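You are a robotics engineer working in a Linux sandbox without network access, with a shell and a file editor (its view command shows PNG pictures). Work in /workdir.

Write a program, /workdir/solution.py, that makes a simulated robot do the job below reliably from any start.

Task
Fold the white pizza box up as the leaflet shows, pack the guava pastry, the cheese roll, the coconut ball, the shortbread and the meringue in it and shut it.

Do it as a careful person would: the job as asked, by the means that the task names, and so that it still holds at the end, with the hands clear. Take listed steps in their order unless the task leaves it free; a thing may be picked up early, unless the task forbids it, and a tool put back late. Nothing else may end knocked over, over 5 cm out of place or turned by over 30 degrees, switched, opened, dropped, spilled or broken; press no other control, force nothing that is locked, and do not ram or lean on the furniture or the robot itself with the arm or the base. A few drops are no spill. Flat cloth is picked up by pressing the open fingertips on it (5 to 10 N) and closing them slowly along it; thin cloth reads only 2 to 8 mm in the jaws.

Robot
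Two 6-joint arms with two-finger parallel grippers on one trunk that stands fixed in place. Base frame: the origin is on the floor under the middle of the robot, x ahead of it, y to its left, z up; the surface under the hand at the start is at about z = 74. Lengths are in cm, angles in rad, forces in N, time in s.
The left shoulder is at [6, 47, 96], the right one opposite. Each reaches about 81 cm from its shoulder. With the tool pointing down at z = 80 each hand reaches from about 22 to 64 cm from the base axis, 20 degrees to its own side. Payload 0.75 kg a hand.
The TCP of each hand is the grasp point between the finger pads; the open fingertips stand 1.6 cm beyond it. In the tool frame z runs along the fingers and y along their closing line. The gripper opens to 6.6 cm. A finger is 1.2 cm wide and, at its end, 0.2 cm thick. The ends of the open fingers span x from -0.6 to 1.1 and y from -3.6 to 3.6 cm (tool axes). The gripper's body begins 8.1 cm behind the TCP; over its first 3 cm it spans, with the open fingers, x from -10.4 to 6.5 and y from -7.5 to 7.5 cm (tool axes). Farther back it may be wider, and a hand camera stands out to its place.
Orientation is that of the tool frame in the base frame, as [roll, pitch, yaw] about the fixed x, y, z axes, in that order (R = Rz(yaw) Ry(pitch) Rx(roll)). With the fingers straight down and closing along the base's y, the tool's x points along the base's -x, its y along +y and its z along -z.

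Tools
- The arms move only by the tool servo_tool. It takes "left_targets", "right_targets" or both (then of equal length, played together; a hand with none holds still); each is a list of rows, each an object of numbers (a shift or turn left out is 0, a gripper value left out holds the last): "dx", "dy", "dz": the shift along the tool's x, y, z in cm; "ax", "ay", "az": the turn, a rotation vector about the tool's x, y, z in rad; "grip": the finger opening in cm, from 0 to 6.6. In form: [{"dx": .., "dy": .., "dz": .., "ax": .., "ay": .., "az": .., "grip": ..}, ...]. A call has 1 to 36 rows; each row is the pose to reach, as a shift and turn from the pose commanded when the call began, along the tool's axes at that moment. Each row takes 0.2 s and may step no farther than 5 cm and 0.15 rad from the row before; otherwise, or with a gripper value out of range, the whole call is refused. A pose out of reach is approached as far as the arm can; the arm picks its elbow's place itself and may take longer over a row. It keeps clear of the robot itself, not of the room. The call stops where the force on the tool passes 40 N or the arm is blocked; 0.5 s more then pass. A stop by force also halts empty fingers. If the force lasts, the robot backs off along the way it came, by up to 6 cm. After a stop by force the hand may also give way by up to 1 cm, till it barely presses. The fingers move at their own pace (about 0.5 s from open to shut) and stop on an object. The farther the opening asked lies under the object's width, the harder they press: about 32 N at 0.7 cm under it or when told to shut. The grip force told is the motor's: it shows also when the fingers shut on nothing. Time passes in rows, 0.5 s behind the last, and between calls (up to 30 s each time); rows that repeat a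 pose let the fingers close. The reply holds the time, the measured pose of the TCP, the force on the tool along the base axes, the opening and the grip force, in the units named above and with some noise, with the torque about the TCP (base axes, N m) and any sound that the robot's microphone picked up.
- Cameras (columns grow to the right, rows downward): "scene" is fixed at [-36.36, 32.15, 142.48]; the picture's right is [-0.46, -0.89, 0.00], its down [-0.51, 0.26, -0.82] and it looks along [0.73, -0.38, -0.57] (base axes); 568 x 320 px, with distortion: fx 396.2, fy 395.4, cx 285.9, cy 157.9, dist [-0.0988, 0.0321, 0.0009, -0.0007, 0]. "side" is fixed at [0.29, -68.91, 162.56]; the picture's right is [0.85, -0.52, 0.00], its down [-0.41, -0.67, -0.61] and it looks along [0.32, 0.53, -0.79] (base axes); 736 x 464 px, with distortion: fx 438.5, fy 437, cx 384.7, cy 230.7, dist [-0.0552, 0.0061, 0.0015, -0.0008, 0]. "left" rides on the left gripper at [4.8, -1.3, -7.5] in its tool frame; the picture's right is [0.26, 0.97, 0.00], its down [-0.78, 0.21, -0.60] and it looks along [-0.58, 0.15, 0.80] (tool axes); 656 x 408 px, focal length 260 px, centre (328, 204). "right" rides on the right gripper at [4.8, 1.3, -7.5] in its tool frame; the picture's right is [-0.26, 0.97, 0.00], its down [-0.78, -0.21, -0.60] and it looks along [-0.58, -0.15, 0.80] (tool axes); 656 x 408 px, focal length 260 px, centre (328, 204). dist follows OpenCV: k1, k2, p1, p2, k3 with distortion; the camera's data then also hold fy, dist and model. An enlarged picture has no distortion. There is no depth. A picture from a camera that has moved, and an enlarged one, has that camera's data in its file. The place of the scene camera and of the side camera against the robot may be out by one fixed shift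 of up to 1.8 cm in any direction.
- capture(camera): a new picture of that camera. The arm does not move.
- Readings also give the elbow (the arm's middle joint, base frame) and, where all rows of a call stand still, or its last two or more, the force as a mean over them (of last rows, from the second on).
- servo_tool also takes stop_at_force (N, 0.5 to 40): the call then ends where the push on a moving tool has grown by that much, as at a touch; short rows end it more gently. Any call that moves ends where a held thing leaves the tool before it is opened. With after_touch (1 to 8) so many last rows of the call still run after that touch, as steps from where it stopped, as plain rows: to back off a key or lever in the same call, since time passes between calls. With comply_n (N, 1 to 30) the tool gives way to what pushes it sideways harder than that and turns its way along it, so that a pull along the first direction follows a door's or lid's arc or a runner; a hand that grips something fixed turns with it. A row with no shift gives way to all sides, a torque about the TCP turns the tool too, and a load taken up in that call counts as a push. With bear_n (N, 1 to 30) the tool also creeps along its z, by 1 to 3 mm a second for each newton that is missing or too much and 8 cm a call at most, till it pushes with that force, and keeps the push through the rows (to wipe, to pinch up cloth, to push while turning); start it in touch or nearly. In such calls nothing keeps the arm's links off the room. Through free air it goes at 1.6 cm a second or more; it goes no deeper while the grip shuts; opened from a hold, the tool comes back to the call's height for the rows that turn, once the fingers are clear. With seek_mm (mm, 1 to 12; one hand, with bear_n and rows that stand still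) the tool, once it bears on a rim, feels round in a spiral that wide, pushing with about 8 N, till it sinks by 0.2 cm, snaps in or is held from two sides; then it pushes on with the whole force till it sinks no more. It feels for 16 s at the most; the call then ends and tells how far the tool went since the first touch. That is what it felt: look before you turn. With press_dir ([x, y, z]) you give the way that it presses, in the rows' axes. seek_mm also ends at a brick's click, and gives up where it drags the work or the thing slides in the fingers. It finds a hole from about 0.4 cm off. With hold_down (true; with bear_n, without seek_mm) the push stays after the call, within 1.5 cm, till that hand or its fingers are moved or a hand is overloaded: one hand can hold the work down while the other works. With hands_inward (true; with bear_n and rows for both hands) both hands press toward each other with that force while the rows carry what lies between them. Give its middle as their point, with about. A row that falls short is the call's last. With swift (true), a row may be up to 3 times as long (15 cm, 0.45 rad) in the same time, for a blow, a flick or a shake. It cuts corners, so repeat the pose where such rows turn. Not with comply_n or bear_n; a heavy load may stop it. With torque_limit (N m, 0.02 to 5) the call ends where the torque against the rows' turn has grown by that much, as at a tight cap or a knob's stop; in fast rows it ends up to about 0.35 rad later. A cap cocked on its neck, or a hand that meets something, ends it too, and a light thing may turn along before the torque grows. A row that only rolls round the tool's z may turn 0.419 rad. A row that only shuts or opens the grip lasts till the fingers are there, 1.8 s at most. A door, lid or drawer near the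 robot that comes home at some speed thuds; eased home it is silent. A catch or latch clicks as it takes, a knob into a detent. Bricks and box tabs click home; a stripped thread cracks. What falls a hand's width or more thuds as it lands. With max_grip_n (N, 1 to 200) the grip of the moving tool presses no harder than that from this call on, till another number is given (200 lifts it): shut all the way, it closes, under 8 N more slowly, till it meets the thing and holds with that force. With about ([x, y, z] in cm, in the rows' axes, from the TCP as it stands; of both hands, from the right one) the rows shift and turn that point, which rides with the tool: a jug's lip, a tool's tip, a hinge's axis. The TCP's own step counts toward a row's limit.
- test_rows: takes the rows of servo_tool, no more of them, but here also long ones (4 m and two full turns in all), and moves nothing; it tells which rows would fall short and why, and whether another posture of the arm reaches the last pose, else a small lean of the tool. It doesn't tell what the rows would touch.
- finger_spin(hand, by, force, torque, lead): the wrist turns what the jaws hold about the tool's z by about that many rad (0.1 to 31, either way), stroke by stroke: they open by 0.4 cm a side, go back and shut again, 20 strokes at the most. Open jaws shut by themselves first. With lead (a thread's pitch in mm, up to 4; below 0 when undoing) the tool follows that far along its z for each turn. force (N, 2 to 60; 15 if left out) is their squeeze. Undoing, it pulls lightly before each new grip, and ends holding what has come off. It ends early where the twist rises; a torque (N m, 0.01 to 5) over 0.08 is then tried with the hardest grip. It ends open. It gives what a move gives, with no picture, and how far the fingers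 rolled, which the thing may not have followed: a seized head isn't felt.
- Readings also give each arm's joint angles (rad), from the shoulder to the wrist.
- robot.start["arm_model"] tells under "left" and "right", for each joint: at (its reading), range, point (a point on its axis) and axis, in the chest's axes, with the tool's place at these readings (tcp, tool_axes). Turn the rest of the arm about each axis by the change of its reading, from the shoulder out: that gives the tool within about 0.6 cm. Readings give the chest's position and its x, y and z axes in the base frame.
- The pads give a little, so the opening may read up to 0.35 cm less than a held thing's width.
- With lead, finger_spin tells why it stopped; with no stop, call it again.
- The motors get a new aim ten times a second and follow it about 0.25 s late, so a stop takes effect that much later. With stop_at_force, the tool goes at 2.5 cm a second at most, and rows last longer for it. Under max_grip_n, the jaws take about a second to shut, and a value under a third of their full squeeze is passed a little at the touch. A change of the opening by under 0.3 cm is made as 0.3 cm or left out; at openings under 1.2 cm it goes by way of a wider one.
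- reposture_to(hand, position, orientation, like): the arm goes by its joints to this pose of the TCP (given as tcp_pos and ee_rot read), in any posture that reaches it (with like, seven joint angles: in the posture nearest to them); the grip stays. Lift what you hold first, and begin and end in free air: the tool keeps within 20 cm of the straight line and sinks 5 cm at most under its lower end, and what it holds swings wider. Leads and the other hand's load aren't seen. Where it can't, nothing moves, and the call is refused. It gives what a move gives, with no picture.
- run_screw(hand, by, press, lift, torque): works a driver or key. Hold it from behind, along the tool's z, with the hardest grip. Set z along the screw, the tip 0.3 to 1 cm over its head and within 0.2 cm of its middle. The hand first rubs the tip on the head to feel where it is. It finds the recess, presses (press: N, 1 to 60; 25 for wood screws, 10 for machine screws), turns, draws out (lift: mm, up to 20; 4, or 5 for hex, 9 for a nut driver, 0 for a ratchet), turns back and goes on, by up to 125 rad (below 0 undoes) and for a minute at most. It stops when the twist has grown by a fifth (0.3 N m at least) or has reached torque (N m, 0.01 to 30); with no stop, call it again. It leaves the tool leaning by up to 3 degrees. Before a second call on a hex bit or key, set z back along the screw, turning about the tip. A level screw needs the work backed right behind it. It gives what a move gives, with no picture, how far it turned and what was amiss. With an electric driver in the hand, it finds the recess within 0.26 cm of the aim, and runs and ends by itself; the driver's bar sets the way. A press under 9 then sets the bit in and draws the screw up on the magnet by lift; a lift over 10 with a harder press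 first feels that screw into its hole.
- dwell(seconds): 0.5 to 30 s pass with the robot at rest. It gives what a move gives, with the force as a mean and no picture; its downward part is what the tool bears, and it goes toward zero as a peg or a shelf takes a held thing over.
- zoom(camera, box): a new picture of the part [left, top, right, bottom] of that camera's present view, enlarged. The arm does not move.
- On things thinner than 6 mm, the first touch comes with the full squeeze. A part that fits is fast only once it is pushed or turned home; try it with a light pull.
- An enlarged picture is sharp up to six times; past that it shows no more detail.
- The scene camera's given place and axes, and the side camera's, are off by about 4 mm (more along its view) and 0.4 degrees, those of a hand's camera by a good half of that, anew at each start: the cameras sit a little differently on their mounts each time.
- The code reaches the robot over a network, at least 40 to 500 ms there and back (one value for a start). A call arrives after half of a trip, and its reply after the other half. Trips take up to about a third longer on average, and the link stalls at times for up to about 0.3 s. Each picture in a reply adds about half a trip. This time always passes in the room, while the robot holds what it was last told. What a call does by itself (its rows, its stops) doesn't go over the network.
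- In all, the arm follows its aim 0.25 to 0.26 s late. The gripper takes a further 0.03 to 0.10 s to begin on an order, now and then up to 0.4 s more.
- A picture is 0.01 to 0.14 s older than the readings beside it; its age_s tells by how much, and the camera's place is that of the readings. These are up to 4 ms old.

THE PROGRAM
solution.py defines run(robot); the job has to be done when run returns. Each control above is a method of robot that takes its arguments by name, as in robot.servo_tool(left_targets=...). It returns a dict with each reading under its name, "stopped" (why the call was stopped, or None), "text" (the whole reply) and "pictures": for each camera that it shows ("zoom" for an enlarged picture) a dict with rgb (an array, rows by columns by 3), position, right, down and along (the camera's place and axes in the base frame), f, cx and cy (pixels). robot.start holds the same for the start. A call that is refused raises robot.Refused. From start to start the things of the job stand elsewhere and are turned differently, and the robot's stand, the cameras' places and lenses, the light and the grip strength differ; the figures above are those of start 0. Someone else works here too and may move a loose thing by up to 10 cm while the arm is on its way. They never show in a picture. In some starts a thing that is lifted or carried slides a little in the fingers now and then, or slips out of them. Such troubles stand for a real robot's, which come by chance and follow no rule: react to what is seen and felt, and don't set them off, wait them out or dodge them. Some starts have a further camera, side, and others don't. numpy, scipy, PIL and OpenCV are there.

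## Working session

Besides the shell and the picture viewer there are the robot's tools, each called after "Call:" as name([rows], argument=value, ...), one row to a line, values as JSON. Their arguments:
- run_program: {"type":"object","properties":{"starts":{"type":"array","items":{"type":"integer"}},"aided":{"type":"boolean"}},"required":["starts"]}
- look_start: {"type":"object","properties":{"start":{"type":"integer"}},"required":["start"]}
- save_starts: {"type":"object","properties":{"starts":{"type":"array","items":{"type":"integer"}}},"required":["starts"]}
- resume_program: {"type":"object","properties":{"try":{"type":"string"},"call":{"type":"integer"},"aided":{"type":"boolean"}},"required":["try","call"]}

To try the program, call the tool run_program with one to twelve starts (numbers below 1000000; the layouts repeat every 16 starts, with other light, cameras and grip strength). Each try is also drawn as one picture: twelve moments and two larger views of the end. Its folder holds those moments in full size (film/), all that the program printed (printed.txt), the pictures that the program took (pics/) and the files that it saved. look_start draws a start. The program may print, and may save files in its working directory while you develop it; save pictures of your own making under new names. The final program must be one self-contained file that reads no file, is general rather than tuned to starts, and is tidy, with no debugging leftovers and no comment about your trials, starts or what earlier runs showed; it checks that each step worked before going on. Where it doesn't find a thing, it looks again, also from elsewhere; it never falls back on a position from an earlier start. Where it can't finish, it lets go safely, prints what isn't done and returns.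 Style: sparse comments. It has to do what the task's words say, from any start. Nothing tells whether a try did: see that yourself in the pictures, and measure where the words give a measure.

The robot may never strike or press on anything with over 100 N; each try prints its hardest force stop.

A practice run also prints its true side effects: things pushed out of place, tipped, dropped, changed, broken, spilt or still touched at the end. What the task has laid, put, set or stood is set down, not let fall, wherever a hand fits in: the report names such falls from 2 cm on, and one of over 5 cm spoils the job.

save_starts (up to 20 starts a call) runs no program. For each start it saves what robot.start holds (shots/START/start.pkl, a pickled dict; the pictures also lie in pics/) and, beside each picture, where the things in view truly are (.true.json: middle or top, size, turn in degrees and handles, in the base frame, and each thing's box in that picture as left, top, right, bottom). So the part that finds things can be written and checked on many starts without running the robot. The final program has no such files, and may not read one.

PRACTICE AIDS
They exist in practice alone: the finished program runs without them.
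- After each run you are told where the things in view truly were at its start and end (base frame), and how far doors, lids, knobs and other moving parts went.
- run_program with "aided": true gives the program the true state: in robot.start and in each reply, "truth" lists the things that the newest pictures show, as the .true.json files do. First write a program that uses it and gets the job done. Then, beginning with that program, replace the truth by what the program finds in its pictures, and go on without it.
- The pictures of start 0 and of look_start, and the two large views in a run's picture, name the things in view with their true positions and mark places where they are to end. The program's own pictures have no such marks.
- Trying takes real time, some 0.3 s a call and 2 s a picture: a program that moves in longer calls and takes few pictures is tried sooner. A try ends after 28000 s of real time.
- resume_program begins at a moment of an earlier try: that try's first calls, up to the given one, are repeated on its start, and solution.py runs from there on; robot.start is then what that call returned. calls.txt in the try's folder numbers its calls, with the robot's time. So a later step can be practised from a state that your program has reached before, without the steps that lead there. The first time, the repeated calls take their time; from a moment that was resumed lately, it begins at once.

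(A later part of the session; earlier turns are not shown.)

```bash
cd /workdir/dev; cat fold.py roll.py
```

```text
from hands import *

# name: (middle of the stroke on the crease, way out, panels that rise together)
FLAPS = {'side+': ((11.15, 0), (1, 0), ['side+']), 'side-': ((-11.15, 0), (-1, 0), ['side-']),
         'wing+': ((10.65, -25), (1, 0), ['wing+']), 'wing-': ((-10.65, -25), (-1, 0), ['wing-']),
         'flap': ((0, -32.78), (0, -1), ['flap']), 'top': ((0, 14.45), (0, 1), ['top', 'inner']),
         'front': ((0, 9.65), (0, 1), ['front', 'top', 'inner'])}
LENGTH = {'side': 4.8, 'wing': 4.05, 'flap': 4.12, 'front': 4.8, 'top': 0.69, 'inner': 4.58}
CURL = ('top', 'inner')
BENCH = (41.0, -29.0)
FLARE = 0.094


def turn2(degrees):
    c, s = np.cos(np.radians(degrees)), np.sin(np.radians(degrees))
    return np.array([[c, -s], [s, c]])


def outer_face(chain):
    """Points along the lower face of hinged panels, given as (name, fold) from the first crease on."""
    root, angle, out = np.zeros(2), 0.0, []
    for name, fold in chain:
        angle, length = angle + max(fold, 0), LENGTH[name.strip('+-')]
        out.append(root + np.c_[np.linspace(0, length, 50), np.full(50, -THICK / 2)] @ turn2(angle).T)
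        root = root + turn2(angle)[:, 0] * length
    return np.vstack(out)


def span(chain, depth=0.0, tilt=0.0):
    """Opening at which the outer finger meets a flap while the inner tip stands behind its crease."""
    a, b = ((outer_face(chain) + [depth + 0.2, -THICK / 2]) @ turn2(tilt)).T
    return (a - FLARE * b)[b >= min(-0.3, b.max() - 0.01)].max() - 0.2


class Stance:
    """Hand poses astride a crease, with the inner fingertip on the panel behind it."""

    def __init__(self, box, point, way, yaw=None, lean=0.0):
        self.box, self.point, self.way = box, np.array([*point, THICK]), np.array([*way, 0.0])
        self.yaw = (0 if way[1] else np.pi / 2) if yaw is None else yaw
        self.lean = lean

    def __call__(self, depth, tilt, opening, lift=0.0, down=0.0, inward=0.0, share=0.0, grip=None):
        lean = np.radians(self.lean)
        R = rv(np.cross(self.way, UP) * np.radians(tilt))
        half = R @ self.way * (opening / 2 + 0.2)
        foot = self.point - (depth + 0.2) * self.way + (lift + 0.5 * abs(lean)) * UP
        T = frame(R @ rv(self.way * lean) @ rv(UP * self.yaw) @ DOWN, foot + half)
        force = self.box[:3, :3] @ (-down * UP - inward * self.way)
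        return (self.box @ T, opening if grip is None else grip,
                np.r_[force, np.cross(self.box[:3, :3] @ half * (share - 1), force)])

    def step_on(self, depth):
        """Down past the flap's edge with room to spare, then in to the depth and onto the card."""
        return [self(depth - 1, 0, WIDE, lift=7), self(depth - 1, 0, WIDE, lift=1.2), self(depth, 0, WIDE, lift=0.7),
                self(depth, 0, WIDE, lift=0.1), self(depth, 0, WIDE, down=19, inward=3)]

    def depth(self, arm):
        """How far behind the crease the inner fingertip stands."""
        tips = apply(inv(self.box) @ arm.pose(), [[0, s * (arm.opening / 2 + 0.2), 0] for s in (1, -1)])
        return ((self.point - tips) @ self.way).max() - 0.2


class Folder(Hands):
    def chain(self, name, more=0.0):
        return [(n, self.folds[n] + more * (n == name)) for n in FLAPS[name][2]]

    def angle(self, name):
        return max(0.0, self.folds[name] + self.folds['inner'] * (name == 'top'))

    def stance(self, name, box=None):
        """A stance that the wrist can tilt in; it leans sideways if it must and the flap is already off the table."""
        arm, flat, best = self.arms['right'], self.angle(name) < 9 and name != 'front', None
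        for lean, half_turns in [(k, n) for k in ((0,) if flat else (0, -12, 12, -20, 20)) for n in (0, 1)]:
            S = Stance(self.box() if box is None else box, *FLAPS[name][:2], lean=lean)
            S.yaw -= np.pi * half_turns
            q, S.most = arm.posture(S(2, 0, 4.5)[0]), 0
            for tilt in range(12, 52, 3) if q is not None else ():
                q, miss = arm.solve(S(2, tilt, 4.5)[0], q)
                if miss > 0.1 or not arm.allows(q) or q[4] < 0.22:
                    break
                S.most = tilt
            if S.most >= (15 if flat else 51) and (best is None or S.most > best.most + 3):
                best = S
            if S.most == 51:
                break
        return best

    def step_off(self, S, path, depth):
        """Open and straighten the hand while it still holds the card down, then lift it."""
        arm = self.arms['right']
        for _ in range(2):
            if self.move('right', path + [S(depth, 0, WIDE, lift=0.5), S(min(depth, 3.5), 0, WIDE, lift=7 + 3 * (self.folds['top'] > 70))]):
                return self.learn('right')
            path = [(raised(arm.pose(arm.aim), 0.3), WIDE)]
        self.let_go()

    def pry(self, name, attempt=0, most=44):
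        """Pinch a low flap's edge against the card behind its crease, and tilt the hand to raise it."""
        S, arm, rest = self.stance(name), self.arms['right'], self.angle(name)
        S.point += np.cross(S.way, UP) * (0, 1.5, -1.5)[attempt % 3]
        reach = 5.65 if name == 'front' else span(self.chain(name))
        flat = rest < 4 and name != 'front'
        tilt = -(2.3, 2.8, 2.0, 3.2)[attempt % 4] if flat else -1.2
        squeeze = ((11.5, 10, 12.5)[attempt % 3] if flat else 10 if rest < 9 else 7.5) - 2.5 * (name == 'top' and attempt < 2)
        d = WIDE - 0.45 - reach
        way_in = [S(d - 1.5, tilt, WIDE, lift=k) for k in (9, 1.2)] if name == 'front' else [S(d, tilt, WIDE, lift=6)]
        ok = self.move('right', way_in + [S(d, tilt, WIDE, lift=k) for k in (1.1, 0.15)] + [S(d, tilt, WIDE, down=17, share=0.5)]
                       + [S(d, tilt, reach + d - 0.6, down=17, inward=2, share=0.5)] * 3, 1.5, max_grip_n=squeeze)
        if name == 'front':
            ok = ok and self.move('right', [S(d, tilt, reach + d - 0.6, down=17, inward=2, grip=reach + d - 1.6)] * 3)
        self.note('close')
        w, d = arm.opening, S.depth(arm)
        tilts = [t for t in (-0.5, 1, 2.5, 4, 6, 8, 10, 12, 14, 16, 18, 21, 24, 27, 30, 33, 36, 39, 42, 44, 48) if t <= min(most, S.most)]
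        if ok:
            self.move('right', [S(d, t, w - t * (t + 2 * rest) / 2400, down=23 if flat else 21, inward=8 if flat else 6,
                                  grip=max(0, w - 1 - t / 25)) for t in tilts], 1.0, 0.09, onward=False)
            self.note('tilt')
        d = S.depth(arm)
        self.step_off(S, [S(d, tilts[-1] * 0.6, min(WIDE, arm.opening + 1), down=12), S(d, 0, WIDE, down=12)] * ok, d)

    def sweep(self, name, top):
        """Close the outer finger on a raised flap, whose edge slides up it as the flap bends over."""
        S, rest = self.stance(name), self.angle(name)
        d = min(4.2 if top > 140 else 3.6, WIDE - 0.5 - span(self.chain(name)))

        def at(angle, slack=0.0, **push):
            tilt = np.clip(angle - (68 if name == 'top' else 80), 0, 48)
            return S(d, tilt, np.clip(span(self.chain(name, angle - rest), d, tilt) + slack, 0, WIDE), **push)

        angles = np.linspace(rest, top, int((top - rest) / 7) + 2)
        self.move('right', S.step_on(d) + [at(a, down=21, inward=4) for a in angles] + [at(top, down=23, inward=4)] * 8 * (top > 140),
                  2, 0.11, max_grip_n=13)
        self.note(f'sweep {d:.1f} {top:.0f}')
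        self.step_off(S, [at(a, 0.2, down=15) for a in np.linspace(min(top, 145), 85, 5)[1:]] + [S(d, 0, WIDE, down=12)], d)

    def flatten(self, name):
        """Lay a raised flap right over onto the card behind its crease."""
        S = self.stance(name)
        d = min(4.7 if name == 'top' else 5.3, WIDE - 0.2 - span(self.chain(name)))
        arc = [(20, 6.3), (35, 5.5), (45, 4.0), (45, 3.0), (45, 1.9)]
        if name != 'top':
            tips = [turn2(a)[:, 0] * 2.7 + [d + 0.2, 0] for a in (75, 90, 112, 135, 155, 170, 179, 179)]
            arc = [(np.degrees(np.arctan2(z, x)), min(WIDE, np.hypot(x, z) - 0.3)) for x, z in tips]
        self.move('right', S.step_on(d) + [S(d, *p, down=20, inward=3) for p in arc], 2, 0.11, max_grip_n=15)
        self.note(f'flatten {d:.1f}')
        self.step_off(S, [S(d, *p, down=15) for p in arc[-2::-1]] + [S(d, 0, WIDE, down=12)], d)

    def lookout(self, name):
        """Where the hand stands to look at a flap."""
        depth, lift = (6.5, 10) if name == 'front' else (4.5, 8) if name == 'top' else (2.5, 8)
        return (self.stance(name) or Stance(self.box(), *FLAPS[name][:2]))(depth, 0, WIDE, lift=lift)[0]

    def curls(self, *eased):
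        """The top and inner folds as they are, the more bent of the two eased by these amounts."""
        curl = max(CURL, key=self.folds.get)
        return [{**{n: self.folds[n] for n in CURL}, curl: self.folds[curl] - k} for k in eased]

    def judge(self, name):
        """See where a flap has come to rest."""
        point, way, _ = FLAPS[name]
        yaw = 0 if way[0] else 90
        stands, angles = [self.lookout(name), self.facing(point, yaw), self.facing(point, yaw + 45)], range(0, 95, 13)
        if name == 'front':
            guesses = [{'front': a, **curl, **{e: max(self.folds[e], 44 + a / 1.6) for e in ('fear+', 'fear-')}}
                       for a in (5, 22, 38, 54) for curl in self.curls(0, 12)]
            return self.inspect([stands[1], stands[0], stands[2]], guesses, ['front'], 2, 11)
        if name.startswith('side') and self.folds[name] > 45:
            for ear in ('fear', 'bear'):
                self.expect(ear + name[-1], -5, 4)
        guesses = [dict(zip(CURL, pair)) for a in angles for pair in ((a, 0), (0, a))] if name == 'top' else [{name: a} for a in angles]
        self.inspect(stands, guesses, [name], 1, 7)

    def can_crease(self, name, box):
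        S = Stance(box, *FLAPS[name][:2])
        first = S(min(2.6, WIDE - 0.5 - span(self.chain(name)) - (self.angle(name) >= 30)), -2, WIDE)[0]
        return all(self.reaches('right', T) for T in (first, raised(first, 7))) and self.stance(name, box) is not None

    def crease(self, name, enough, leniency=5):
        """Bend a flap again and again until it stays up at the angle wanted."""
        deep = pries = 0
        self.fixed -= set(FLAPS[name][2])
        for _ in range(24):
            if self.angle(name) >= enough - leniency * deep:
                return
            if not self.make_room(BENCH, lambda box: self.can_crease(name, box)):
                raise Unfinished(f'there is no room to fold the {name}')
            if np.linalg.norm(gap(self.lookout(name), self.arms['right'].pose()) * [1, 1, 0.5, 9, 9, 9]) > 3.5:
                self.stand_over(lambda: self.lookout(name), height=10 if self.folds['top'] > 30 else 8)
                continue
            before = self.angle(name)
            if name == 'front':
                self.pry(name, 0, 48 if before < 15 else 42 if before < 24 else 27)
            elif before < 30:
                self.pry(name, pries)
                pries += 1
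            elif before < (64 if name.startswith('wing') else 58):
                self.sweep(name, 133)
            else:
                self.sweep(name, 147) if name.startswith('side') else self.flatten(name)
                deep += 1
            self.note('up')
            self.judge(name)
        raise Unfinished(f'the {name} does not stay up')

    def swing_ear(self, name, pivot, arc, back):
        """With one fingertip planted inside the corner, swing the other round it, taking the ear along."""
        sx, sy = (1 if name[-1] == '+' else -1), (1 if name[0] == 'f' else -1)

        def at(box, swing, opening, **more):
            way = (sx * np.sin(np.radians(swing)), sy * np.cos(np.radians(swing)))
            return Stance(box, (sx * pivot[0], sy * pivot[1]), way, -np.radians(swing) * sx * sy)(0, 5, opening, **more)

        if not self.make_room(BENCH, lambda box: all(self.reaches('right', at(box, *p)[0]) for p in arc)):
            raise Unfinished(f'there is no room to fold the {name}')
        self.stand_over(lambda: at(self.box(), *arc[0], lift=7)[0])
        B = self.box()
        ok = self.move('right', [at(B, *arc[0], lift=1), at(B, *arc[0], lift=0.1)] + [at(B, *p, down=18) for p in arc[:1] + arc],
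                       2, 0.11, max_grip_n=200)
        self.note('ear')
        if ok and self.move('right', [at(B, *p, down=15) for p in back] + [at(B, *back[-1], lift=0.7), at(B, back[-1][0], WIDE, lift=7)], 2.5, 0.125):
            self.learn('right')
        else:
            self.let_go()
        side = 'side' + name[-1]
        if side not in self.fixed:
            self.expect(side, min(self.folds[side], 69), 5)
        corner = (9.5 * sx, 9.5 * sy)
        self.inspect([self.arms['right'].pose(self.arms['right'].aim), self.facing(corner, 90 * sy), self.facing(corner, 45 * sy)],
                     [{name: a} for a in range(0, 95, 18)], [name])

    def tuck_ear(self, name):
        arc = ((40, 6.6), (20, 6.0), (0, 5.2), (-20, 4.2), (-32, 3.2), (-38, 2.3))
        for _ in range(5):
            if self.folds[name] > 55:
                return
            self.swing_ear(name, (9.8, 5.7), arc, (arc[-2], (-10, 5.5)))
        raise Unfinished(f'the {name} does not stay in')
from fold import *

GRASP, TURN, PRESS, STANDING = 4.0, 7.0, -5.5, 82.0
ROLLING = (35.0, -21.0)
LATCHED = {'front': 90, 'top': 85, 'inner': 95, 'side+': 89.5, 'side-': 89.5, 'fear+': 89.5, 'fear-': 89.5}
LEFT_VIEWS = (((-3, 19, 19), -90, 13, 110), ((-4, 13, 16), -20, 15, 120), ((-4, 8, 14), 60, 32, 120),
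              ((-5, 13, 12), -90, 25, 115), ((-5, 12, 12), -150, 25, 115), ((-5, 9, 12), -90, 35, 120))


class Roller(Folder):
    def look_over(self, guesses=({},), drift=1.0, yaw=0):
        self.use('right')
        self.hop('right', self.box() @ frame(upright(yaw), (-1, 1, 19) if yaw else (-3, 5, 17)), WIDE, 14)
        return self.see(guesses, drift)

    def learn_left(self):
        """Learn the left arm's errors from looks at the box, which must lie still between the right hand's looks."""
        for _ in range(3):
            self.look_over(yaw=90)
            self.look_over(drift=0.02)
            x, P, good = self.x.copy(), self.P.copy(), 0
            self.park('right')
            for p, *turn in LEFT_VIEWS:
                T = self.box() @ frame(upright(*turn), p)
                if self.arms['left'].slack(T) > 3.5 and self.reaches('left', T):
                    self.hop('left', T, WIDE, 14)
                    views = [self.shot('left')]
                    good += self.best_fit(views, self.rivals()) if good else self.search(views, turn=12, moved=False)
                    self.note('learn', 'left')
            self.park('left')
            self.hop('right', self.lookout('front'), WIDE, 14)
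            if good > 1 and self.best_fit([self.shot('right')], self.rivals()):
                return
            self.store(x, P)
        raise Unfinished('the left hand does not see the box')

    def poke(self, box, fold, clear=0.0, force=0.0):
        """The left hand's shut tips on the inner wall, with the front wall upright and the rest folded this far."""
        share = self.folds['top'] / max(1.0, self.folds['top'] + self.folds['inner'])
        top = min(fold * share, 95) if share > 0.5 else max(self.folds['top'], fold - 130)
        F = panel_frames({'front': 88, 'top': top, 'inner': fold - top})['inner']
        normal = -F[:3, 2]
        R = upright(-90, np.interp(fold, [60, 135], [42, 28]), np.interp(fold, [60, 135], [115, 128]))
        off = THICK / 2 + abs(normal @ R[:, :2]) @ [0.5, 0.2] + clear
        T = frame(R, apply(F, [PRESS, 18.9, 0]) + off * normal)
        return box @ T, 0.0, np.r_[box[:3, :3] @ (-force * (normal if fold < 95 else UP)), 0, 0, 0]

    def on_roll(self, box, clear=0.0, force=0.0):
        """The left hand's shut tips on top of the rolled wall."""
        return box @ frame(upright(-90, 28, 128), (PRESS, 8.95, 5.25 + clear)), 0.0, np.r_[box[:3, :3] @ [0, -0.33, -1] * force, 0, 0, 0]

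    def holding(self, S, depth, tilt, front=STANDING, **more):
        chain = [('front', front)] + [(n, self.folds[n]) for n in CURL]
        return S(depth, tilt, min(WIDE, span(chain, depth, tilt) - 0.1), **more)

    def stand_front_up(self, S):
        """Close the outer finger on the front wall till it stands, then lean the hand out of the inner wall's way."""
        rest, chain = min(self.folds['front'], 69), self.chain('front')
        across = outer_face(chain)[:, 0]
        d = min(max(2.6, 0.6 - across.min()), WIDE - 0.3 - span(chain))
        entry = np.clip((WIDE - across.max() - across.min()) / 2, d - 0.8, d)
        path = [S(entry, 0, WIDE, lift=1.2), S(d, 0, WIDE, lift=1), S(d, 0, WIDE, lift=0.1), S(d, 0, WIDE, down=19, inward=3)]
        most = np.interp(d, [2.6, 3.8], [47, 40])
        for angle in np.linspace(rest, STANDING, 9):
            x, z = outer_face([('front', angle)] + chain[1:])[-1]
            tilt = np.clip(0.9 * (angle - rest), np.degrees(np.arctan2(-x - d, z)) - 9, most)
            path.append(self.holding(S, d, tilt, angle, down=20, inward=4))
        path += [self.holding(S, d, t, down=20, inward=4) for t in np.linspace(tilt, most, int((most - tilt) / 9) + 2)[1:]]
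        self.hop('right', S(entry, 0, WIDE, lift=10)[0], WIDE, 10)
        ok = self.move('right', path, 2, 0.1, max_grip_n=15)
        self.note('raised')
        return ok, d, most

    def press_inner(self, S, depth, tilt):
        """Work the inner wall down over the ears in short strokes; if they jam it, try the front wall at other angles."""
        B, arm = S.box, self.arms['left']
        self.hop('left', self.poke(B, 45, 6)[0], 0, 16)
        self.move('left', [self.poke(B, 45, 1)] + [self.poke(B, f, force=2) for f in (55, 65, 75, 85)], 0.8)
        self.note('poke 85', 'left')
        for more, force in ((0, 6), (6, 8), (-6, 8), (10, 10), (-10, 10), (3, 12)):
            self.move('right', [self.holding(S, depth, tilt, STANDING + more, down=20, inward=4)])
            for low in (106, 110, 113, 114) if more else (98, 102, 106, 110, 112):
                self.move('left', [self.poke(B, low, force=4)] * 2 + [self.poke(B, 88 + 0.65 * (low - 98))] * 2, 0.8)
            self.note('dither', 'left')
            self.move('left', [self.poke(B, f, force=k) for f, k in ((105, 4), (112, 5), (118, force), (118, force))], 0.6)
            self.note('poke 120', 'left')
            if arm.pose()[2, 3] < self.poke(B, 118)[0][2, 3] + 0.8:
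                self.move('left', [(arm.pose(), 0, np.r_[-4 * UP, 0, 0, 0])])
                return True
        return False

    def step_round(self, S, depth, tilt):
        """While the left hand holds the inner wall down, bring the right up past its edge and look."""
        aside = Stance(S.box, (TURN, 9.65), (0, 1))
        self.move('right', [self.holding(S, depth, tilt, lift=0.4)]
                  + [S(d, min(t, tilt), WIDE, lift=0.5) for d, t in ((3.9, 42), (4.4, 32), (5.0, 18), (5.6, 6), (5.85, 0))]
                  + [aside(d, 0, WIDE, lift=h) for d, h in ((5.85, 0.7), (5.85, 4.3), (5.4, 5.5), (4.5, 7.5))], 1.5, 0.09)
        self.learn('right')
        self.note('regrasp')
        tops = (96, 55) if self.folds['top'] > self.folds['inner'] else (50, 15)
        bent = [dict(zip(LATCHED, (88, t, total - t, 89, 89, 90, 90))) for total in (105, 120, 135) for t in tops]
        self.loosen(0.8, 0.05)
        if not self.best_fit([self.shot('right')], self.rivals(bent + [self.curls(0)[0] | {'front': a} for a in (35, 60)]), least=15):
            self.store(*self.rivals(bent[2:3])[0])
        return self.folds['front'] > 74 and sum(self.folds[n] for n in ('front', *CURL)) > 180

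    def turn_down(self):
        """Push the inner wall's face down and home with one fingertip, the other one behind the front wall."""
        S, start = Stance(self.box(), (TURN, 9.65), (0, 1)), np.array([self.folds[n] for n in ('front', *CURL)])

        def at(total, clear=0.0, down=0.0):
            front = np.interp(total, [start.sum(), 240], [start[0], 89])
            top = max(start[1], total - front - 120)
            F = panel_frames({'front': front, 'top': top, 'inner': total - front - top})['inner']
            _, y, z = apply(F, [0, np.interp(total, [215, 240], [18.6, 19.4]), -THICK / 2])
            return S(9.65 - y, 0, 9.75 - y + np.clip(z + clear - 3, 0, 0.7), lift=z - THICK + clear, down=down)

        self.move('right', [at(start.sum(), 2.5), at(start.sum(), 0.3), at(start.sum() + 5, down=5)], 1.2, max_grip_n=200)
        self.note('on face')
        self.back_off('left', 8)
        self.move('right', [at(total, down=6) for total in np.arange(start.sum() + 10, 241, 5)] + [S(3.1, 0, 3.25, lift=0.3, down=k) for k in (6, 0)], 0.6)
        self.note('turned')
        return S

    def squeeze_roll(self, S):
        """Pinch the two walls together; rocking the hand helps the tabs over the floor."""
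        arm = self.arms['right']
        for k in range(15):
            w = arm.opening
            if w < 1.05 or w > 3.8 or np.linalg.norm(self.error('right')[:3]) > 1.4:
                break
            tilt = 2 if k % 3 == 2 else min(14, 5 + 3 * (k % 3) + 2 * (k // 3))
            self.move('right', [S(w - 0.3, tilt, w, lift=0.25, grip=max(0, w - 1.0))] * 3, 0.6)
            self.note('squeeze')
        return 0.55 < arm.opening < 1.05

    def seat_tabs(self, S):
        """Pinch and ease so that the tabs drop into their slots; if they don't click, press the roll down as well."""
        for force in (0, 20, 25, 28):
            if force:
                self.move('left', [self.on_roll(S.box, k) for k in (2, 0.5)] + [self.on_roll(S.box, 0, force)] * 3, 1.0)
                self.note(f'top {force}', 'left')
            for squeeze in (200, 7, 5, 12) if force else (200, 7):
                self.move('right', [S(0.75, 4, 0.85, lift=0.3, grip=0)] * 7, max_grip_n=squeeze)
                self.note(f'squeezed {squeeze}')
                self.move('right', [S(1.0, 3, 1.3, lift=0.4)] * 3)
                self.note('eased')
                if self.clicks:
                    break
            if force:
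                self.move('left', [self.on_roll(S.box, k) for k in (0, 2)], 1.0)
            if self.clicks:
                return

    def roll_once(self):
        arm, self.clicks = self.arms['right'], 0
        S = Stance(self.box(), (GRASP, 9.65), (0, 1))
        ok, depth, tilt = self.stand_front_up(S)
        if not (ok and self.press_inner(S, depth, tilt)):
            self.back_off('left', 9 * ok)
            self.step_off(S, [self.holding(S, depth, t, down=15) for t in (tilt, 30, 15)] * ok + [S(depth, 5, WIDE, down=12)], depth)
        elif self.step_round(S, depth, tilt):
            S = self.turn_down()
            if self.squeeze_roll(S):
                self.seat_tabs(S)
            self.back_off('left', 4)
            way = ((1.2, 2, 0.8), (2, 3.5, 1), (3, WIDE, 1)) if self.clicks else ((3, 4, 1), (3.8, WIDE, 2), (3.8, WIDE, 5))
            self.move('right', [S(d, 0, max(w, arm.opening), lift=h) for d, w, h in way] + [S(3.5, 0, WIDE, lift=10)], 1.5)
        else:
            self.back_off('left', 9)
        self.note('free')
        self.park('left')

    def can_roll(self, box):
        S, aside = (Stance(box, (x, 9.65), (0, 1)) for x in (GRASP, TURN))
        return (all(self.reaches('right', aside(d, 0, WIDE, lift=h)[0]) for d in (3, 5.85) for h in (0, 7.5))
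                and all(self.reaches('left', self.poke(box, *p)[0]) for p in ((45, 6), (45, 0), (85, -1), (100, -1), (118, -1.5), (118, 4)))
                and all(self.reaches('right', S(*p, lift=h)[0]) for *p, h in ((2.6, 0, WIDE, 10), (2.6, 0, WIDE, 0), (2.6, 47, 5, 0))))

    def roll_in(self):
        """Raise the front wall and roll its inner half over the ears until its tabs click."""
        for attempt in range(4):
            for name in ('side-', 'side+'):
                handle = self.folds[name] < 77 and self.handle([name], self.x[BOX])
                if handle and (name == 'side-' or self.can_roll(self.box())):
                    self.carry_box(*handle, None)
            if not self.make_room(ROLLING, self.can_roll):
                raise Unfinished('there is no room to roll the front wall in')
            if 'left' not in self.learnt:
                self.learn_left()
                self.learnt.add('left')
            self.stand_over(lambda: self.lookout('front'), height=11)
            before = self.folds
            self.fixed -= set(LATCHED)
            self.roll_once()
            if self.clicks:
                self.fix(LATCHED)
                return self.look_over(drift=1.5)
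            curls = (before['top'], before['inner']), (50, 0), (72, 0), (72, 22), (72, 45), (50, 60), (20, 78)
            sprung = [dict(zip(LATCHED, (f, *curl, 84, 84, e, e))) for f, e in ((36, 68), (54, 80)) for curl in curls]
            self.inspect([self.facing(FLAPS['front'][0], 90), self.lookout('front'), self.facing(FLAPS['front'][0], 135)],
                         sprung + [LATCHED], ['front'], 2, 11)
            self.note('sprung')
            if sum(self.folds[n] for n in ('front', *CURL)) > 260:
                return self.fix(LATCHED)
        raise Unfinished('the front wall does not click in')
```

```bash
cd /workdir/dev; cat lid.py pastry.py pack.py
```

```text
from roll import *

PINCH = np.array([[-1.0, 0, 0], [0, 0, 1], [0, 1, 0]])
PACKING = (32.0, -8.0)
RIM = (-0.5, 9.1, 5.15)
THUMB = (0.0, -28.4, -0.3)


class Shutter(Roller):
    def press_ear(self, name):
        """Bend a back ear as far as it goes, or the back wall would jam under it."""
        arc = ((35, 6.4), (35, 5.0), (41, 3.7), (55, 3.0), (68, 2.8), (85, 2.9), (92, 3.0))
        self.swing_ear(name, (4.6, 7.0), arc, arc[-2:1:-1] + tuple((35, w) for w in np.arange(3.9, 5.8, 0.25)))

    def roomy(self, stops, leans, towards, yaws=range(-135, 181, 45)):
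        """Turns of a shut hand that clear the box at all these stops, each a point and the folds then; best first."""
        found = []
        for turn in ((y, k, t) for k in leans for t in towards for y in yaws):
            room = 1.5
            for p, folds in stops:
                room = min(room, leeway({**self.folds, **folds}, frame(upright(*turn), p), 0)) if room > 0.1 else 0
            if room > 0.1:
                found.append((0.01 * turn[1] - room, turn))
        return [turn for _, turn in sorted(found)]

    def aim_left(self, box, stops, turns):
        """The first of these turns in which the left hand reaches all the stops."""
        arm = self.arms['left']
        for turn in turns:
            poses = [box @ frame(upright(*turn), p) for p, _ in stops]
            if all(off_platform(T) and arm.spans(T) for T in poses) and all(arm.posture(T) is not None for T in poses):
                self.choice = turn
                return upright(*turn)
        return None

    def anchorage(self, point, folds, leans=(12, 20, 26, 31, 36, 42, 48)):
        stops = [(np.array(point) + step, folds) for step in ((0, 0, 0.2), (0, 0.5, 6.5 - 0.7 * point[2]), (0, 7, 8 - 0.7 * point[2]))]
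        return stops, self.roomy(stops, leans, (90, 105, 120), (-90, 90, 0))

    def anchor(self, stops, turns, force=15.0):
        """Hold the tray down with the left hand's shut fingertips; gives the way out again."""
        B = self.box()
        R = self.aim_left(B, stops, turns)
        if R is None:
            raise Unfinished('the left hand cannot hold the box')
        way = [B @ frame(R, p) for p, _ in stops]
        self.hop('left', way[2], 0, 11)
        self.move('left', [(way[1], 0), (raised(way[0], 1), 0), (way[0], 0), (way[0], 0, np.r_[-force * UP, 0, 0, 0])], 2)
        self.note(f'anchor {self.choice}', 'left')
        return [(T, 0) for T in way]

    def flap_hold(self, box, back, lid, lean, grip=0.0, out=0.0):
        F = panel_frames({'back': back, 'lid': lid, 'flap': 90 + lean - back - lid})['flap']
        return box @ F @ frame(PINCH, (5, -34.3 - out, 0)), grip

    def lift_path(self, box):
        """(back, lid, lean) up and down again, with as much lean as the wrist allows."""
        for lean in (54, 49, 44):
            up = [(3, 8, 5), (8, 14, 10), (20, 18, 16), (35, 18, 26), (50, 17, 35), (79, 15, lean)]
            down = [(50, 10, lean), (36, 6, lean), (25, 4, lean)]
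            if all(self.reaches('right', self.flap_hold(box, *p)[0]) for p in (up[-1], up[0], down[0], down[-1])):
                return up, down
        return None

    def see_lid(self, guesses):
        self.use('right')
        for _ in range(2):
            self.hop('right', self.box() @ frame(upright(0), (-2, -6, 27) if guesses[0]['back'] < 60 else (-6, 0, 27)), WIDE, 27)
            if self.see(guesses):
                return

    def raise_lid(self):
        """Hold the tray down and lift the lid by its flap until the back wall stands."""
        hold = self.anchorage((-5, -1, THICK), {})
        self.fixed -= {'back', 'lid'}
        for _ in range(4):
            if not self.make_room(PACKING, lambda box: self.lift_path(box) and self.aim_left(box, *hold) is not None, 2.0):
                raise Unfinished('there is no room to raise the lid')
            rest = self.folds['back'], self.folds['lid'], max(0, self.folds['back'] + self.folds['lid'] - 5)
            self.stand_over(lambda: self.flap_hold(self.box(), *rest, out=7)[0])
            B, path = self.box(), self.lift_path(self.box())
            if path is None:
                continue
            up, down = path
            way_out = self.anchor(*hold, 20)
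            self.move('right', [self.flap_hold(B, *rest, w, out) for w, out in ((WIDE, 0), (4, 0), (2, 0), (1, 0), (0, 0), (0, 0))], 2, max_grip_n=200)
            self.note('pinched')
            if self.move('right', [self.flap_hold(B, *p) for p in up if sum(p[:2]) > sum(rest[:2])], 1.4, 0.08):
                self.note('lifted')
                self.move('right', [self.flap_hold(B, *p) for p in down], 1.8)
            T = self.arms['right'].pose(self.arms['right'].aim)
            self.move('right', [(T, 2), (T, 4), (T, WIDE), (T @ frame(p=[0, 0, -7]), WIDE)])
            self.move('left', way_out)
            self.note('raised')
            self.see_lid([{'back': a, 'lid': 4, 'flap': 80} for a in (25, 12, 38, 0)])
            if self.folds['back'] + self.folds['lid'] > 13:
                return
        raise Unfinished('the lid does not stay up')

    def behind_lid(self, box, back, lid, force=0.0):
        """The shut fingertips on the lid's outer face."""
        pitch = np.interp(back + lid, [35, 70, 120, 150], [68, 62, 50, 30])
        F = panel_frames({'back': back, 'lid': lid})['lid']
        return box @ frame(upright(0, pitch, -90), apply(F, THUMB)), 0.0, np.r_[-force * UP, 0, 0, 0]

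    def before_flap(self, box, R, lid, flap):
        """The shut fingertips on the flap's outer face near its edge, but above the rim."""
        F = panel_frames({'back': 90, 'lid': lid - 3, 'flap': flap})['flap']
        p = apply(F, [RIM[0], -36.0, -THICK / 2]) + [0, 0.43, -0.25]
        return frame(R, apply(box, [*p[:2], max(p[2], 5.9)])), 0.0

    def bring_lid_down(self):
        """The right hand pushes the lid over while the left holds the tray, then tucks the flap in."""
        B, rest, over = self.box(), np.array([15.0, 1.0]), np.array([88.0, 33.0])
        way_out = self.anchor(*self.anchorage(RIM, {'back': 88, 'lid': 50}, (30, 36, 42)), 14)
        self.hop('right', frame(p=-8 * B[:3, 1]) @ self.behind_lid(B, *rest)[0], 0, 23)
        self.note('behind')
        self.move('right', [self.behind_lid(B, *(rest + u * (over - rest))) for u in np.linspace(0, 1, 14)], 1.5)
        self.note('over')
        self.move('right', [self.behind_lid(B, 88, lid) for lid in (42, 50, 58, 67)], 0.7)
        self.note('wings')
        tip = way_out[0][0]
        self.move('left', [(tip, 0), (frame(p=B[:3, 1] + UP) @ tip, 0)] + [self.before_flap(B, tip[:3, :3], 67, a) for a in (65, 85, 104)], 0.8)
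        self.note('tucked', 'left')

        def lower(lids, more):
            self.send({'right': self.plan(self.arms['right'], [self.behind_lid(B, 88, a) for a in lids]),
                       'left': self.plan(self.arms['left'], [self.before_flap(B, tip[:3, :3], a, min(107, 186 - a) + more) for a in lids])})
            self.note('lowered')

        for more in (0, 6, 12):
            lower(np.linspace(67, 85, 16), more)
            if self.error('right')[2] < 0.65:
                break
            lower(np.linspace(84, 69, 8), more)
        self.move('left', [(frame(p=2 * B[:3, 1] + UP) @ tip, 0), way_out[-1]])
        self.move('right', [self.behind_lid(B, 88, 90)] + [self.behind_lid(B, 88, 90, 8)] * 3, 0.5)
        self.note('pressed')
        T = self.behind_lid(B, 88, 90)[0]
        self.move('right', [(raised(T, by), 0) for by in (0, 1, 2, 3, 5, 7)], 1.0)
        self.move('right', [(frame(p=-8 * B[:3, 1] + 18 * UP) @ T, WIDE)])
        self.note('shut')

    def shut_lid(self):
        self.see_lid([{'back': self.folds['back']}])
        for _ in range(4):
            self.bring_lid_down()
            self.see_lid([dict(zip(('back', 'lid', 'flap', 'wing+', 'wing-'), (*a, 87, 87)))
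                          for a in ((89, 90, 90), (87, 80, 80), (87, 82, 45), (80, 60, 80), (65, 35, 80), (40, 12, 80))])
            self.note('seen')
            if self.folds['back'] + self.folds['lid'] > 174:
                return
        raise Unfinished('the lid does not stay shut')
from scene import *

FOOT = 0.4
# name: (width, length, corner radius, (height, inset) of its outlines, colour)
PASTRIES = {'guava pastry': (4.8, 4.8, 0.5, ((0, 0.05), (1.0, 0), (1.7, 0.5), (2.1, 1.3)), 'golden'),
            'cheese roll': (2.9, 6.7, 1.2, ((0, 0.5), (0.5, 0.1), (1.0, 0), (1.7, 0.3), (2.2, 1.1)), 'golden'),
            'coconut ball': (3.8, 3.8, 1.9, ((0, 0.6), (0.6, 0.1), (1.2, 0), (1.9, 0.2), (2.5, 0.7), (2.9, 1.5)), 'golden'),
            'shortbread': (5.2, 5.2, 2.6, ((0, 0.05), (1.1, 0.05), (1.5, 0.3)), 'golden'),
            'meringue': (4.2, 4.2, 2.1, ((0, 0.3), (0.6, 0.05), (1.4, 0.5), (3.0, 2.0)), 'pink')}
COMPASS = np.array([(np.cos(a), np.sin(a)) for a in (np.arange(24) + 0.5) * np.pi / 12])


def pastry_points(name, place):
    width, length, radius, outlines, _ = PASTRIES[name]
    half, rings = np.array([width, length]) / 2, []
    for z, inset in outlines:
        r = max(radius - inset, 0)
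        rings.append(np.c_[np.sign(COMPASS) * (half - inset - r) + r * COMPASS, np.full(len(COMPASS), z)])
    return apply(frame(rv(UP * place[2]), (*place[:2], TABLE + FOOT)), np.vstack(rings))


def tints(view):
    """How golden and how pink each pixel is."""
    r, g, b = np.moveaxis(np.log(cv2.GaussianBlur(view.rgb.astype(np.float32), (0, 0), 1.0) + 12), 2, 0)
    return {'golden': g - b + 0.3 * np.maximum(r - g, 0), 'pink': r + b - 2 * g + 0.12 * (g - 5.5)}, r - g, g


def outlines(tint, hidden, levels, contrast):
    """Outlines of patches that stand out from their surroundings, each cut at about half its height."""
    for level in levels:
        mask = cv2.morphologyEx((tint > level).astype(np.uint8), cv2.MORPH_OPEN, np.ones((3, 3), np.uint8))
        for contour in cv2.findContours(mask & ~hidden, cv2.RETR_LIST, cv2.CHAIN_APPROX_NONE)[0]:
            if not -30000 < cv2.contourArea(contour, True) < -150:
                continue
            inside = cv2.fillConvexPoly(np.zeros_like(mask), cv2.convexHull(contour), 1)
            near, far = (cv2.dilate(inside, np.ones((k, k), np.uint8)) > 0 for k in (5, 13))
            low, high = np.percentile(tint[far & ~near], 65), np.percentile(tint[inside > 0], 60)
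            if high - low > contrast and 0.2 < (level - low) / (high - low) < 0.6 and (near & (hidden > 0)).sum() < 12:
                yield contour[:, 0], inside > 0


def spot_pastries(view, pose):
    """The pastries that a picture shows whole: name -> (x, y, turn, misfit)."""
    eye, level = pose[:3, 3], TABLE + FOOT + 1

    def flat(rays):
        return eye[:2] + rays[:, :2] * (level - eye[2]) / np.minimum(rays[:, 2:], -0.05)

    colours, red, bright = tints(view)
    hidden = np.pad(view.hidden[2:-2, 2:-2], 2, constant_values=1)
    terms, found = np.c_[COMPASS, np.ones(len(COMPASS))], {}
    for colour, levels, contrast in (('golden', np.arange(0.1, 0.7, 0.05), 0.14), ('pink', np.arange(-0.2, 0.16, 0.02), 0.05)):
        for contour, inside in outlines(colours[colour], hidden, levels, contrast):
            P = flat(view.rays(pose, contour))
            reach, middle = (P @ COMPASS.T).max(0), P.mean(0)
            near = 12 < middle[0] < 78 and -60 < middle[1] < 44 and np.linalg.norm(middle - eye[:2]) < 1.5 * (eye[2] - level)
            warm = np.median(bright[inside]) > 4.4 and np.percentile(red[inside], 80) > 0.04
            if not (near and warm) or np.ptp(P, axis=0).max() > 10 or (colour == 'pink' and np.median(colours['golden'][inside]) > 0.26):
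                continue
            fits = []
            for name, (width, length, radius, _, own) in PASTRIES.items():
                for turn in np.radians(np.arange(0, 1 if 2 * radius == length else 90 if width == length else 180, 3)) if own == colour else ():
                    off = reach - (flat(pastry_points(name, (*middle, turn)) - eye) @ COMPASS.T).max(0)
                    shift = terms.T @ off / (terms ** 2).sum(0)
                    fits.append((np.std(off - terms @ shift) + 0.5 * abs(shift[2]), name, *(middle + shift[:2]), turn))
            misfit, name, *place = min(fits)
            if misfit < min(0.42, found.get(name, [1])[-1]):
                found[name] = np.array([*place, misfit])
    return {n: p for n, p in found.items() if not any(q[3] < p[3] and np.linalg.norm((p - q)[:2]) < 2 for q in found.values())}
from lid import *
from pastry import *

INSIDE = np.array([[-9.9, -8.5], [9.9, 7.7]])
PLACES = np.array([(x, y) for x in (-6.2, 0, 6.2) for y in (3.4, -4.2)])
SPOTS = np.stack(np.meshgrid(np.arange(-7.7, 7.8, 0.7), np.arange(-6.3, 5.7, 0.7)), -1).reshape(-1, 2)
LEANS = (0, 10, 18, 25, 31, 37, 43)
CARRYING, GENTLE = 6.0, 3.0


class Relief:
    """The heights of the box and the pastries, widened by a margin."""
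    CELL, CORNER = 0.2, np.array([0.0, -100.0])

    def __init__(self, box, folds, pastries, margin):
        self.z = np.zeros((500, 800), np.float32)
        for name, F in list(panel_frames(folds).items())[1:]:
            poly, (n, d) = np.array(PANELS[name][3]), PRISMS[name]
            P = np.stack(np.meshgrid(*(np.arange(a, b, 0.12) for a, b in zip(poly.min(0), poly.max(0))), (-0.13, 0.13)), -1).reshape(-1, 3)
            P = apply(box @ F, P[(P @ n.T < d + 0.01).all(1)])
            np.maximum.at(self.z, self.cells(P), P[:, 2] - TABLE)
        for name, place in pastries.items():
            for ring in pastry_points(name, place).reshape(-1, len(COMPASS), 3):
                top = cv2.fillConvexPoly(np.zeros_like(self.z), np.c_[self.cells(ring)[::-1]].astype(np.int32), ring[0, 2] - TABLE + 0.5)
                self.z = np.maximum(self.z, top)
        k = 2 * round(margin / self.CELL) + 1
        self.z = cv2.dilate(self.z, cv2.getStructuringElement(cv2.MORPH_ELLIPSE, (k, k)))
        self.z += margin * (self.z > 0)

    def cells(self, P):
        ij = np.clip(((P[..., :2] - self.CORNER) / self.CELL).round().astype(int), 0, np.array(self.z.shape) - 1)
        return ij[..., 0], ij[..., 1]

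    def clears(self, P):
        return (P[..., 2] - TABLE > self.z[self.cells(P)]).all(-1)


def grasp(place, yaw, lean):
    """The hand's pose round a pastry, leaning back toward its camera."""
    R, rise = upright(yaw, lean, yaw + 180), 0.45 + 0.45 * np.sin(np.radians(lean))
    return frame(R, np.array([*place[:2], TABLE + FOOT + rise]) + 0.5 * R[:, 2] * [1, 1, 0])


def hand_points(T, opening):
    return apply(T, np.vstack([HULL[::2], fingers(opening)]))


class Packer(Shutter):
    def __init__(self, robot):
        super().__init__(robot)
        self.loose, self.packed, self.last, self.vacated = {}, {}, {}, []

    def pastries(self, but=None):
        B = self.box()
        inside = {n: np.r_[apply(B, [*p[:2], 0])[:2], p[2] + self.x[BOX][2]] for n, p in self.packed.items()}
        return {n: p for n, p in {**self.loose, **inside}.items() if n != but}

    def reliefs(self, but):
        return [Relief(self.box(), self.folds, self.pastries(but), margin) for margin in (0.2, 0.5, 0.9)]

    def picks(self, side, name, lean, reliefs):
        """Yaws at which a hand can take a pastry, each with a cost."""
        width, length, radius = PASTRIES[name][:3]
        place, arm = self.loose[name], self.arms[side]
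        period, found = 10 if 2 * radius == length else 90 if width == length else 180, {}
        for turn in range(0, 360, 10):
            yaw, askew = np.degrees(place[2]) + 90 + turn, min(turn % period, -turn % period)
            T = grasp(place, yaw, lean)
            room = askew <= 20 and arm.slack(T) > 0.8 and sum(r.clears(hand_points(T, min(WIDE, width + 1.8))) for r in reliefs)
            if room and self.reaches(side, T) and self.reaches(side, raised(T, CARRYING)):
                found[yaw] = 0.8 * (3 - room) + 0.3 * max(0, 3 - arm.slack(T)) + askew ** 2 / 300
        return found

    def puts(self, name, lean, reliefs):
        """Places and yaws at which a pastry can be let go in the box, cheapest first."""
        width, B, found = PASTRIES[name][0], self.box(), []
        free = [p for p in PLACES if all(np.linalg.norm(p - q[:2]) > 3.5 for q in self.packed.values())]
        away = np.linalg.norm(SPOTS[:, None] - (free or PLACES), axis=2).min(1)
        spots = apply(B, np.c_[SPOTS, 0 * away]) * [1, 1, 0]
        for yaw in np.degrees(self.x[BOX][2]) + np.arange(0, 360, 15):
            body = pastry_points(name, (0, 0, np.radians(yaw - 90)))
            P = np.vstack([hand_points(grasp((0, 0), yaw, lean), width + 0.9), body + 0.1 * UP])
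            flat = (body @ B[:3, :3])[:, :2]
            fits = np.flatnonzero(((SPOTS + flat.min(0) > INSIDE[0]) & (SPOTS + flat.max(0) < INSIDE[1])).all(1))
            for relief, cost in zip(reliefs, (3, 0.7, 0)):
                fits = fits[relief.clears(spots[fits, None] + P[P[:, 2] < TABLE + 15])]
                found += [(cost + 0.6 * away[i] ** 1.5, spots[i], yaw) for i in fits]
        return sorted(found, key=lambda f: f[0])

    def first_put(self, side, lean, puts):
        """The cheapest of these puts that a hand reaches."""
        for cost, spot, yaw in puts:
            T = grasp(spot, yaw, lean)
            slack = self.arms[side].slack(T)
            if slack > 1.2 and self.reaches(side, T) and self.reaches(side, raised(T, CARRYING)):
                return cost + (0.08 * min(slack, 12) if side == 'left' else 0.8), spot, yaw
        return None

    def plan_carry(self, name, relay=None):
        """The best hand, lean and yaw to take a pastry with, and where and at what yaw to put it."""
        reliefs, plans = self.reliefs(name), []
        for lean in LEANS:
            if plans and min(p[0] for p in plans) < 0.07 * lean:
                break
            picks = {side: self.picks(side, name, lean, reliefs) for side in CAL}
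            if relay is not None:
                puts = [(0, relay, yaw) for yaw in range(0, 360, 15)
                        if reliefs[1].clears(np.vstack([hand_points(grasp(relay, yaw, lean), WIDE), pastry_points(name, (*relay, np.radians(yaw - 90)))]))]
            else:
                puts = self.puts(name, lean, reliefs) if any(picks.values()) else []
            for side in filter(picks.get, CAL):
                put = self.first_put(side, lean, puts)
                if put:
                    more, yaw = min((c + abs((y - put[2] + 180) % 360 - 180) / 200, y) for y, c in picks[side].items())
                    plans.append((put[0] + more + 0.07 * lean, side, lean, yaw, *put[1:]))
        return min(plans, key=lambda p: p[0])[1:] if plans else None

    def spot(self, view):
        """Note the pastries that a picture shows, in the box or outside it."""
        seen = spot_pastries(view, self.camera(view))
        for name, place in list(seen.items()):
            known = [n for n, p in self.pastries().items() if np.linalg.norm(place[:2] - p[:2]) < 2]
            if place[3] > 0.22 and known:
                if name not in known:
                    del seen[name]
                continue
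            for other, p in self.pastries().items():
                if other == name or np.linalg.norm(place[:2] - p[:2]) < 2:
                    self.loose.pop(other, None), self.packed.pop(other, None)
            P = apply(inv(self.box()), pastry_points(name, place))[:, :2]
            if ((P > INSIDE[0] - 0.6) & (P < INSIDE[1] + 0.6)).all():
                self.packed[name] = np.r_[P.mean(0), place[2] - self.x[BOX][2]]
            else:
                self.loose[name] = place[:3]
            self.last[name] = place[:2]
        self.note_seen(view.side, seen)
        return seen

    def note_seen(self, side, seen):
        pass

    def look_at(self, side, point, turn=0.0, distance=31.0):
        """Point a hand's camera at a place on the table, if the arm can."""
        x, y = np.array(point) - self.arms[side].point[1][:2]
        yaw = np.degrees(np.arctan2(y, x))
        for lean in (0, 12, 24):
            R = upright(yaw + turn, lean, yaw + 180)
            T = frame(R, np.array([*point, TABLE]) - R @ (MOUNT[side][:3, 3] - TIP + distance * np.array([-0.29, -0.04 * MOUNT[side][1, 3], 0.96])))
            if self.arms[side].slack(T) > 3 and self.reaches(side, T):
                self.use(side)
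                self.hop(side, T, WIDE, 18)
                return True
        return False

    def find_pastries(self):
        """Look over the table, and in and round the box, until every pastry is accounted for."""
        middle = self.x[BOX][:2]
        places = [('left', p) for n, p in self.last.items() if n not in self.pastries()]
        places += [('left', p) for p in ((40, 20), (47, 11), (32, 20), (56, 18), middle + [0, 13])]
        places += [('right', middle + d) for d in ((0, 0), (-2, 12), (14, 4), (16, -14), (-4, -22))]
        for turn, distance in ((0, 31), (70, 27), (-70, 24)):
            for side, point in places:
                if len(self.pastries()) == len(PASTRIES):
                    return
                if self.look_at(side, point, turn, distance):
                    self.spot(self.shot(side))

    def close_in(self, side, name, lean, yaw, trust):
        """Stand over a pastry and measure it. Gives the pose to grasp it in, or None if it isn't there."""
        first = self.loose[name]
        period = np.pi / (1 + (name == 'guava pastry')) if 2 * PASTRIES[name][2] != PASTRIES[name][1] else 1e-3

        def aim():
            turned = (self.loose[name][2] - first[2] + period / 2) % period - period / 2
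            return grasp(self.loose[name], yaw + np.degrees(turned), lean), abs(turned)

        for back in (9.0, 4.8, 9.0):
            self.hop(side, aim()[0] @ frame(p=[0, 0, -back]), WIDE, 8 * (back > 5))
            seen = name in self.spot(self.shot(side))
            if not seen and back > 5 and not trust:
                self.loose.pop(name, None)
            if name not in self.loose or np.linalg.norm((self.loose[name] - first)[:2]) > 2 or aim()[1] > 0.3:
                return None
            if seen and back < 5:
                break
        return aim()[0]

    def reach_down(self, side, above, T, opening=None):
        self.move(side, [(above, opening)], 2)
        self.learn(side)
        return self.move(side, [(above, opening), (T, opening)], 1.2)

    def set_down(self, side, T):
        arm = self.arms[side]
        self.reach_down(side, raised(T, 1.5), T)
        held = arm.opening > 1.2
        opening = min(WIDE, arm.opening + 0.9)
        self.note('down', side)
        self.move(side, [(T, opening)] * 3 + [(raised(T, 2), opening), (raised(T, CARRYING), opening)], 1.5)
        self.load = None
        return held

    def put_back(self):
        self.hop(self.load, raised(self.origin, CARRYING), None, CARRYING)
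        self.set_down(self.load, self.origin)

    def carry(self, name, plan, trust, relay=False):
        side, lean, take, spot, yaw = plan
        arm, (width, length, *_) = self.arms[side], PASTRIES[name]
        self.use(side)
        T = self.close_in(side, name, lean, take, trust)
        if T is None or not self.reaches(side, T):
            return
        self.reach_down(side, T @ frame(p=[0, 0, -3.5]), T, min(WIDE, width + 1.8))
        self.move(side, [(T, 0)] * 11, max_grip_n=GENTLE)
        self.note('taken', side)
        origin = self.loose.pop(name)
        if not 1.2 < arm.opening < min(6.3, width + 1.3):
            self.move(side, [(T, WIDE)] * 3 + [(raised(T, CARRYING), WIDE)])
            return
        self.move(side, [(raised(T, 1), 0), (raised(T, CARRYING), 0)], 1.5)
        self.load, self.origin = side, T
        for attempt in range(4):
            if arm.opening > 1.2:
                self.hop(side, self.above(side, raised(grasp(spot, yaw, lean), CARRYING), 6 * (attempt == 2)), None, CARRYING)
            self.note('carried', side)
            if arm.opening < 1.2:
                self.load = None
                return
            B = self.box()
            if not relay and not self.glance([self.shot(side)], drift=0.5):
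                continue
            moved = np.linalg.norm(gap(B, self.box()) * [1, 1, 0, 0, 0, 10]) > 1.2
            if not moved:
                place = self.box() @ inv(B) @ grasp(spot, yaw, lean)
                if self.set_down(side, place) and not relay:
                    self.packed[name] = np.r_[apply(inv(B), [*spot[:2], 0])[:2], np.radians(yaw - 90) - self.x[BOX][2]]
                    self.vacated.append(origin[:2])
                self.hop(side, self.above(side, raised(place, CARRYING), 4), WIDE)
                self.spot(self.shot(side))
                return
            put = self.first_put(side, lean, self.puts(name, lean, self.reliefs(name)))
            if put is None:
                break
            _, spot, yaw = put
        self.put_back()
        self.park('left')
        self.overview()

    def check_packed(self):
        """Look into the box; a pastry that doesn't show there is looked for outside."""
        seen = set()
        for turn in (0, 60, -60):
            if seen != set(PASTRIES) and self.look_at('right', self.x[BOX][:2], turn, 29) and self.see():
                seen |= set(self.spot(self.seen[0]))
        doubtful = {n: self.packed.pop(n) for n in set(self.packed) - seen}
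        self.find_pastries()
        self.packed.update({n: p for n, p in doubtful.items() if n not in self.pastries()})
        return not self.loose

    def pack(self):
        tries = dict.fromkeys(PASTRIES, 0)
        for _ in range(22):
            if len(self.packed) == len(PASTRIES) and self.check_packed():
                return
            self.find_pastries()
            shoulder = self.arms['left'].point[1][:2]
            names = sorted(self.loose, key=lambda n: -max(60, np.linalg.norm(self.loose[n][:2] - shoulder)) - PASTRIES[n][1] + 3 * tries[n])
            name, plan = next(((n, p) for n in names for p in [self.plan_carry(n)] if p), (None, None))
            relay = plan is None
            if relay:
                spots = sorted(self.vacated, key=lambda p: np.linalg.norm(p - self.arms['right'].point[1][:2]))
                name, plan = next(((n, p) for n in names for s in spots[:3] if np.linalg.norm(s - self.loose[n][:2]) > 4
                                   for p in [self.plan_carry(n, s)] if p), (None, None))
            if plan is None:
                break
            self.note(f'plan {name} {plan[:2]} {plan[2]:.0f} {plan[4]:.0f} {np.round(plan[3][:2], 1)}')
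            self.carry(name, plan, tries[name] % 2 == 1, relay)
            tries[name] += 1
        if len(self.packed) < len(PASTRIES):
            raise Unfinished('not packed: ' + ', '.join(n for n in PASTRIES if n not in self.packed))
```

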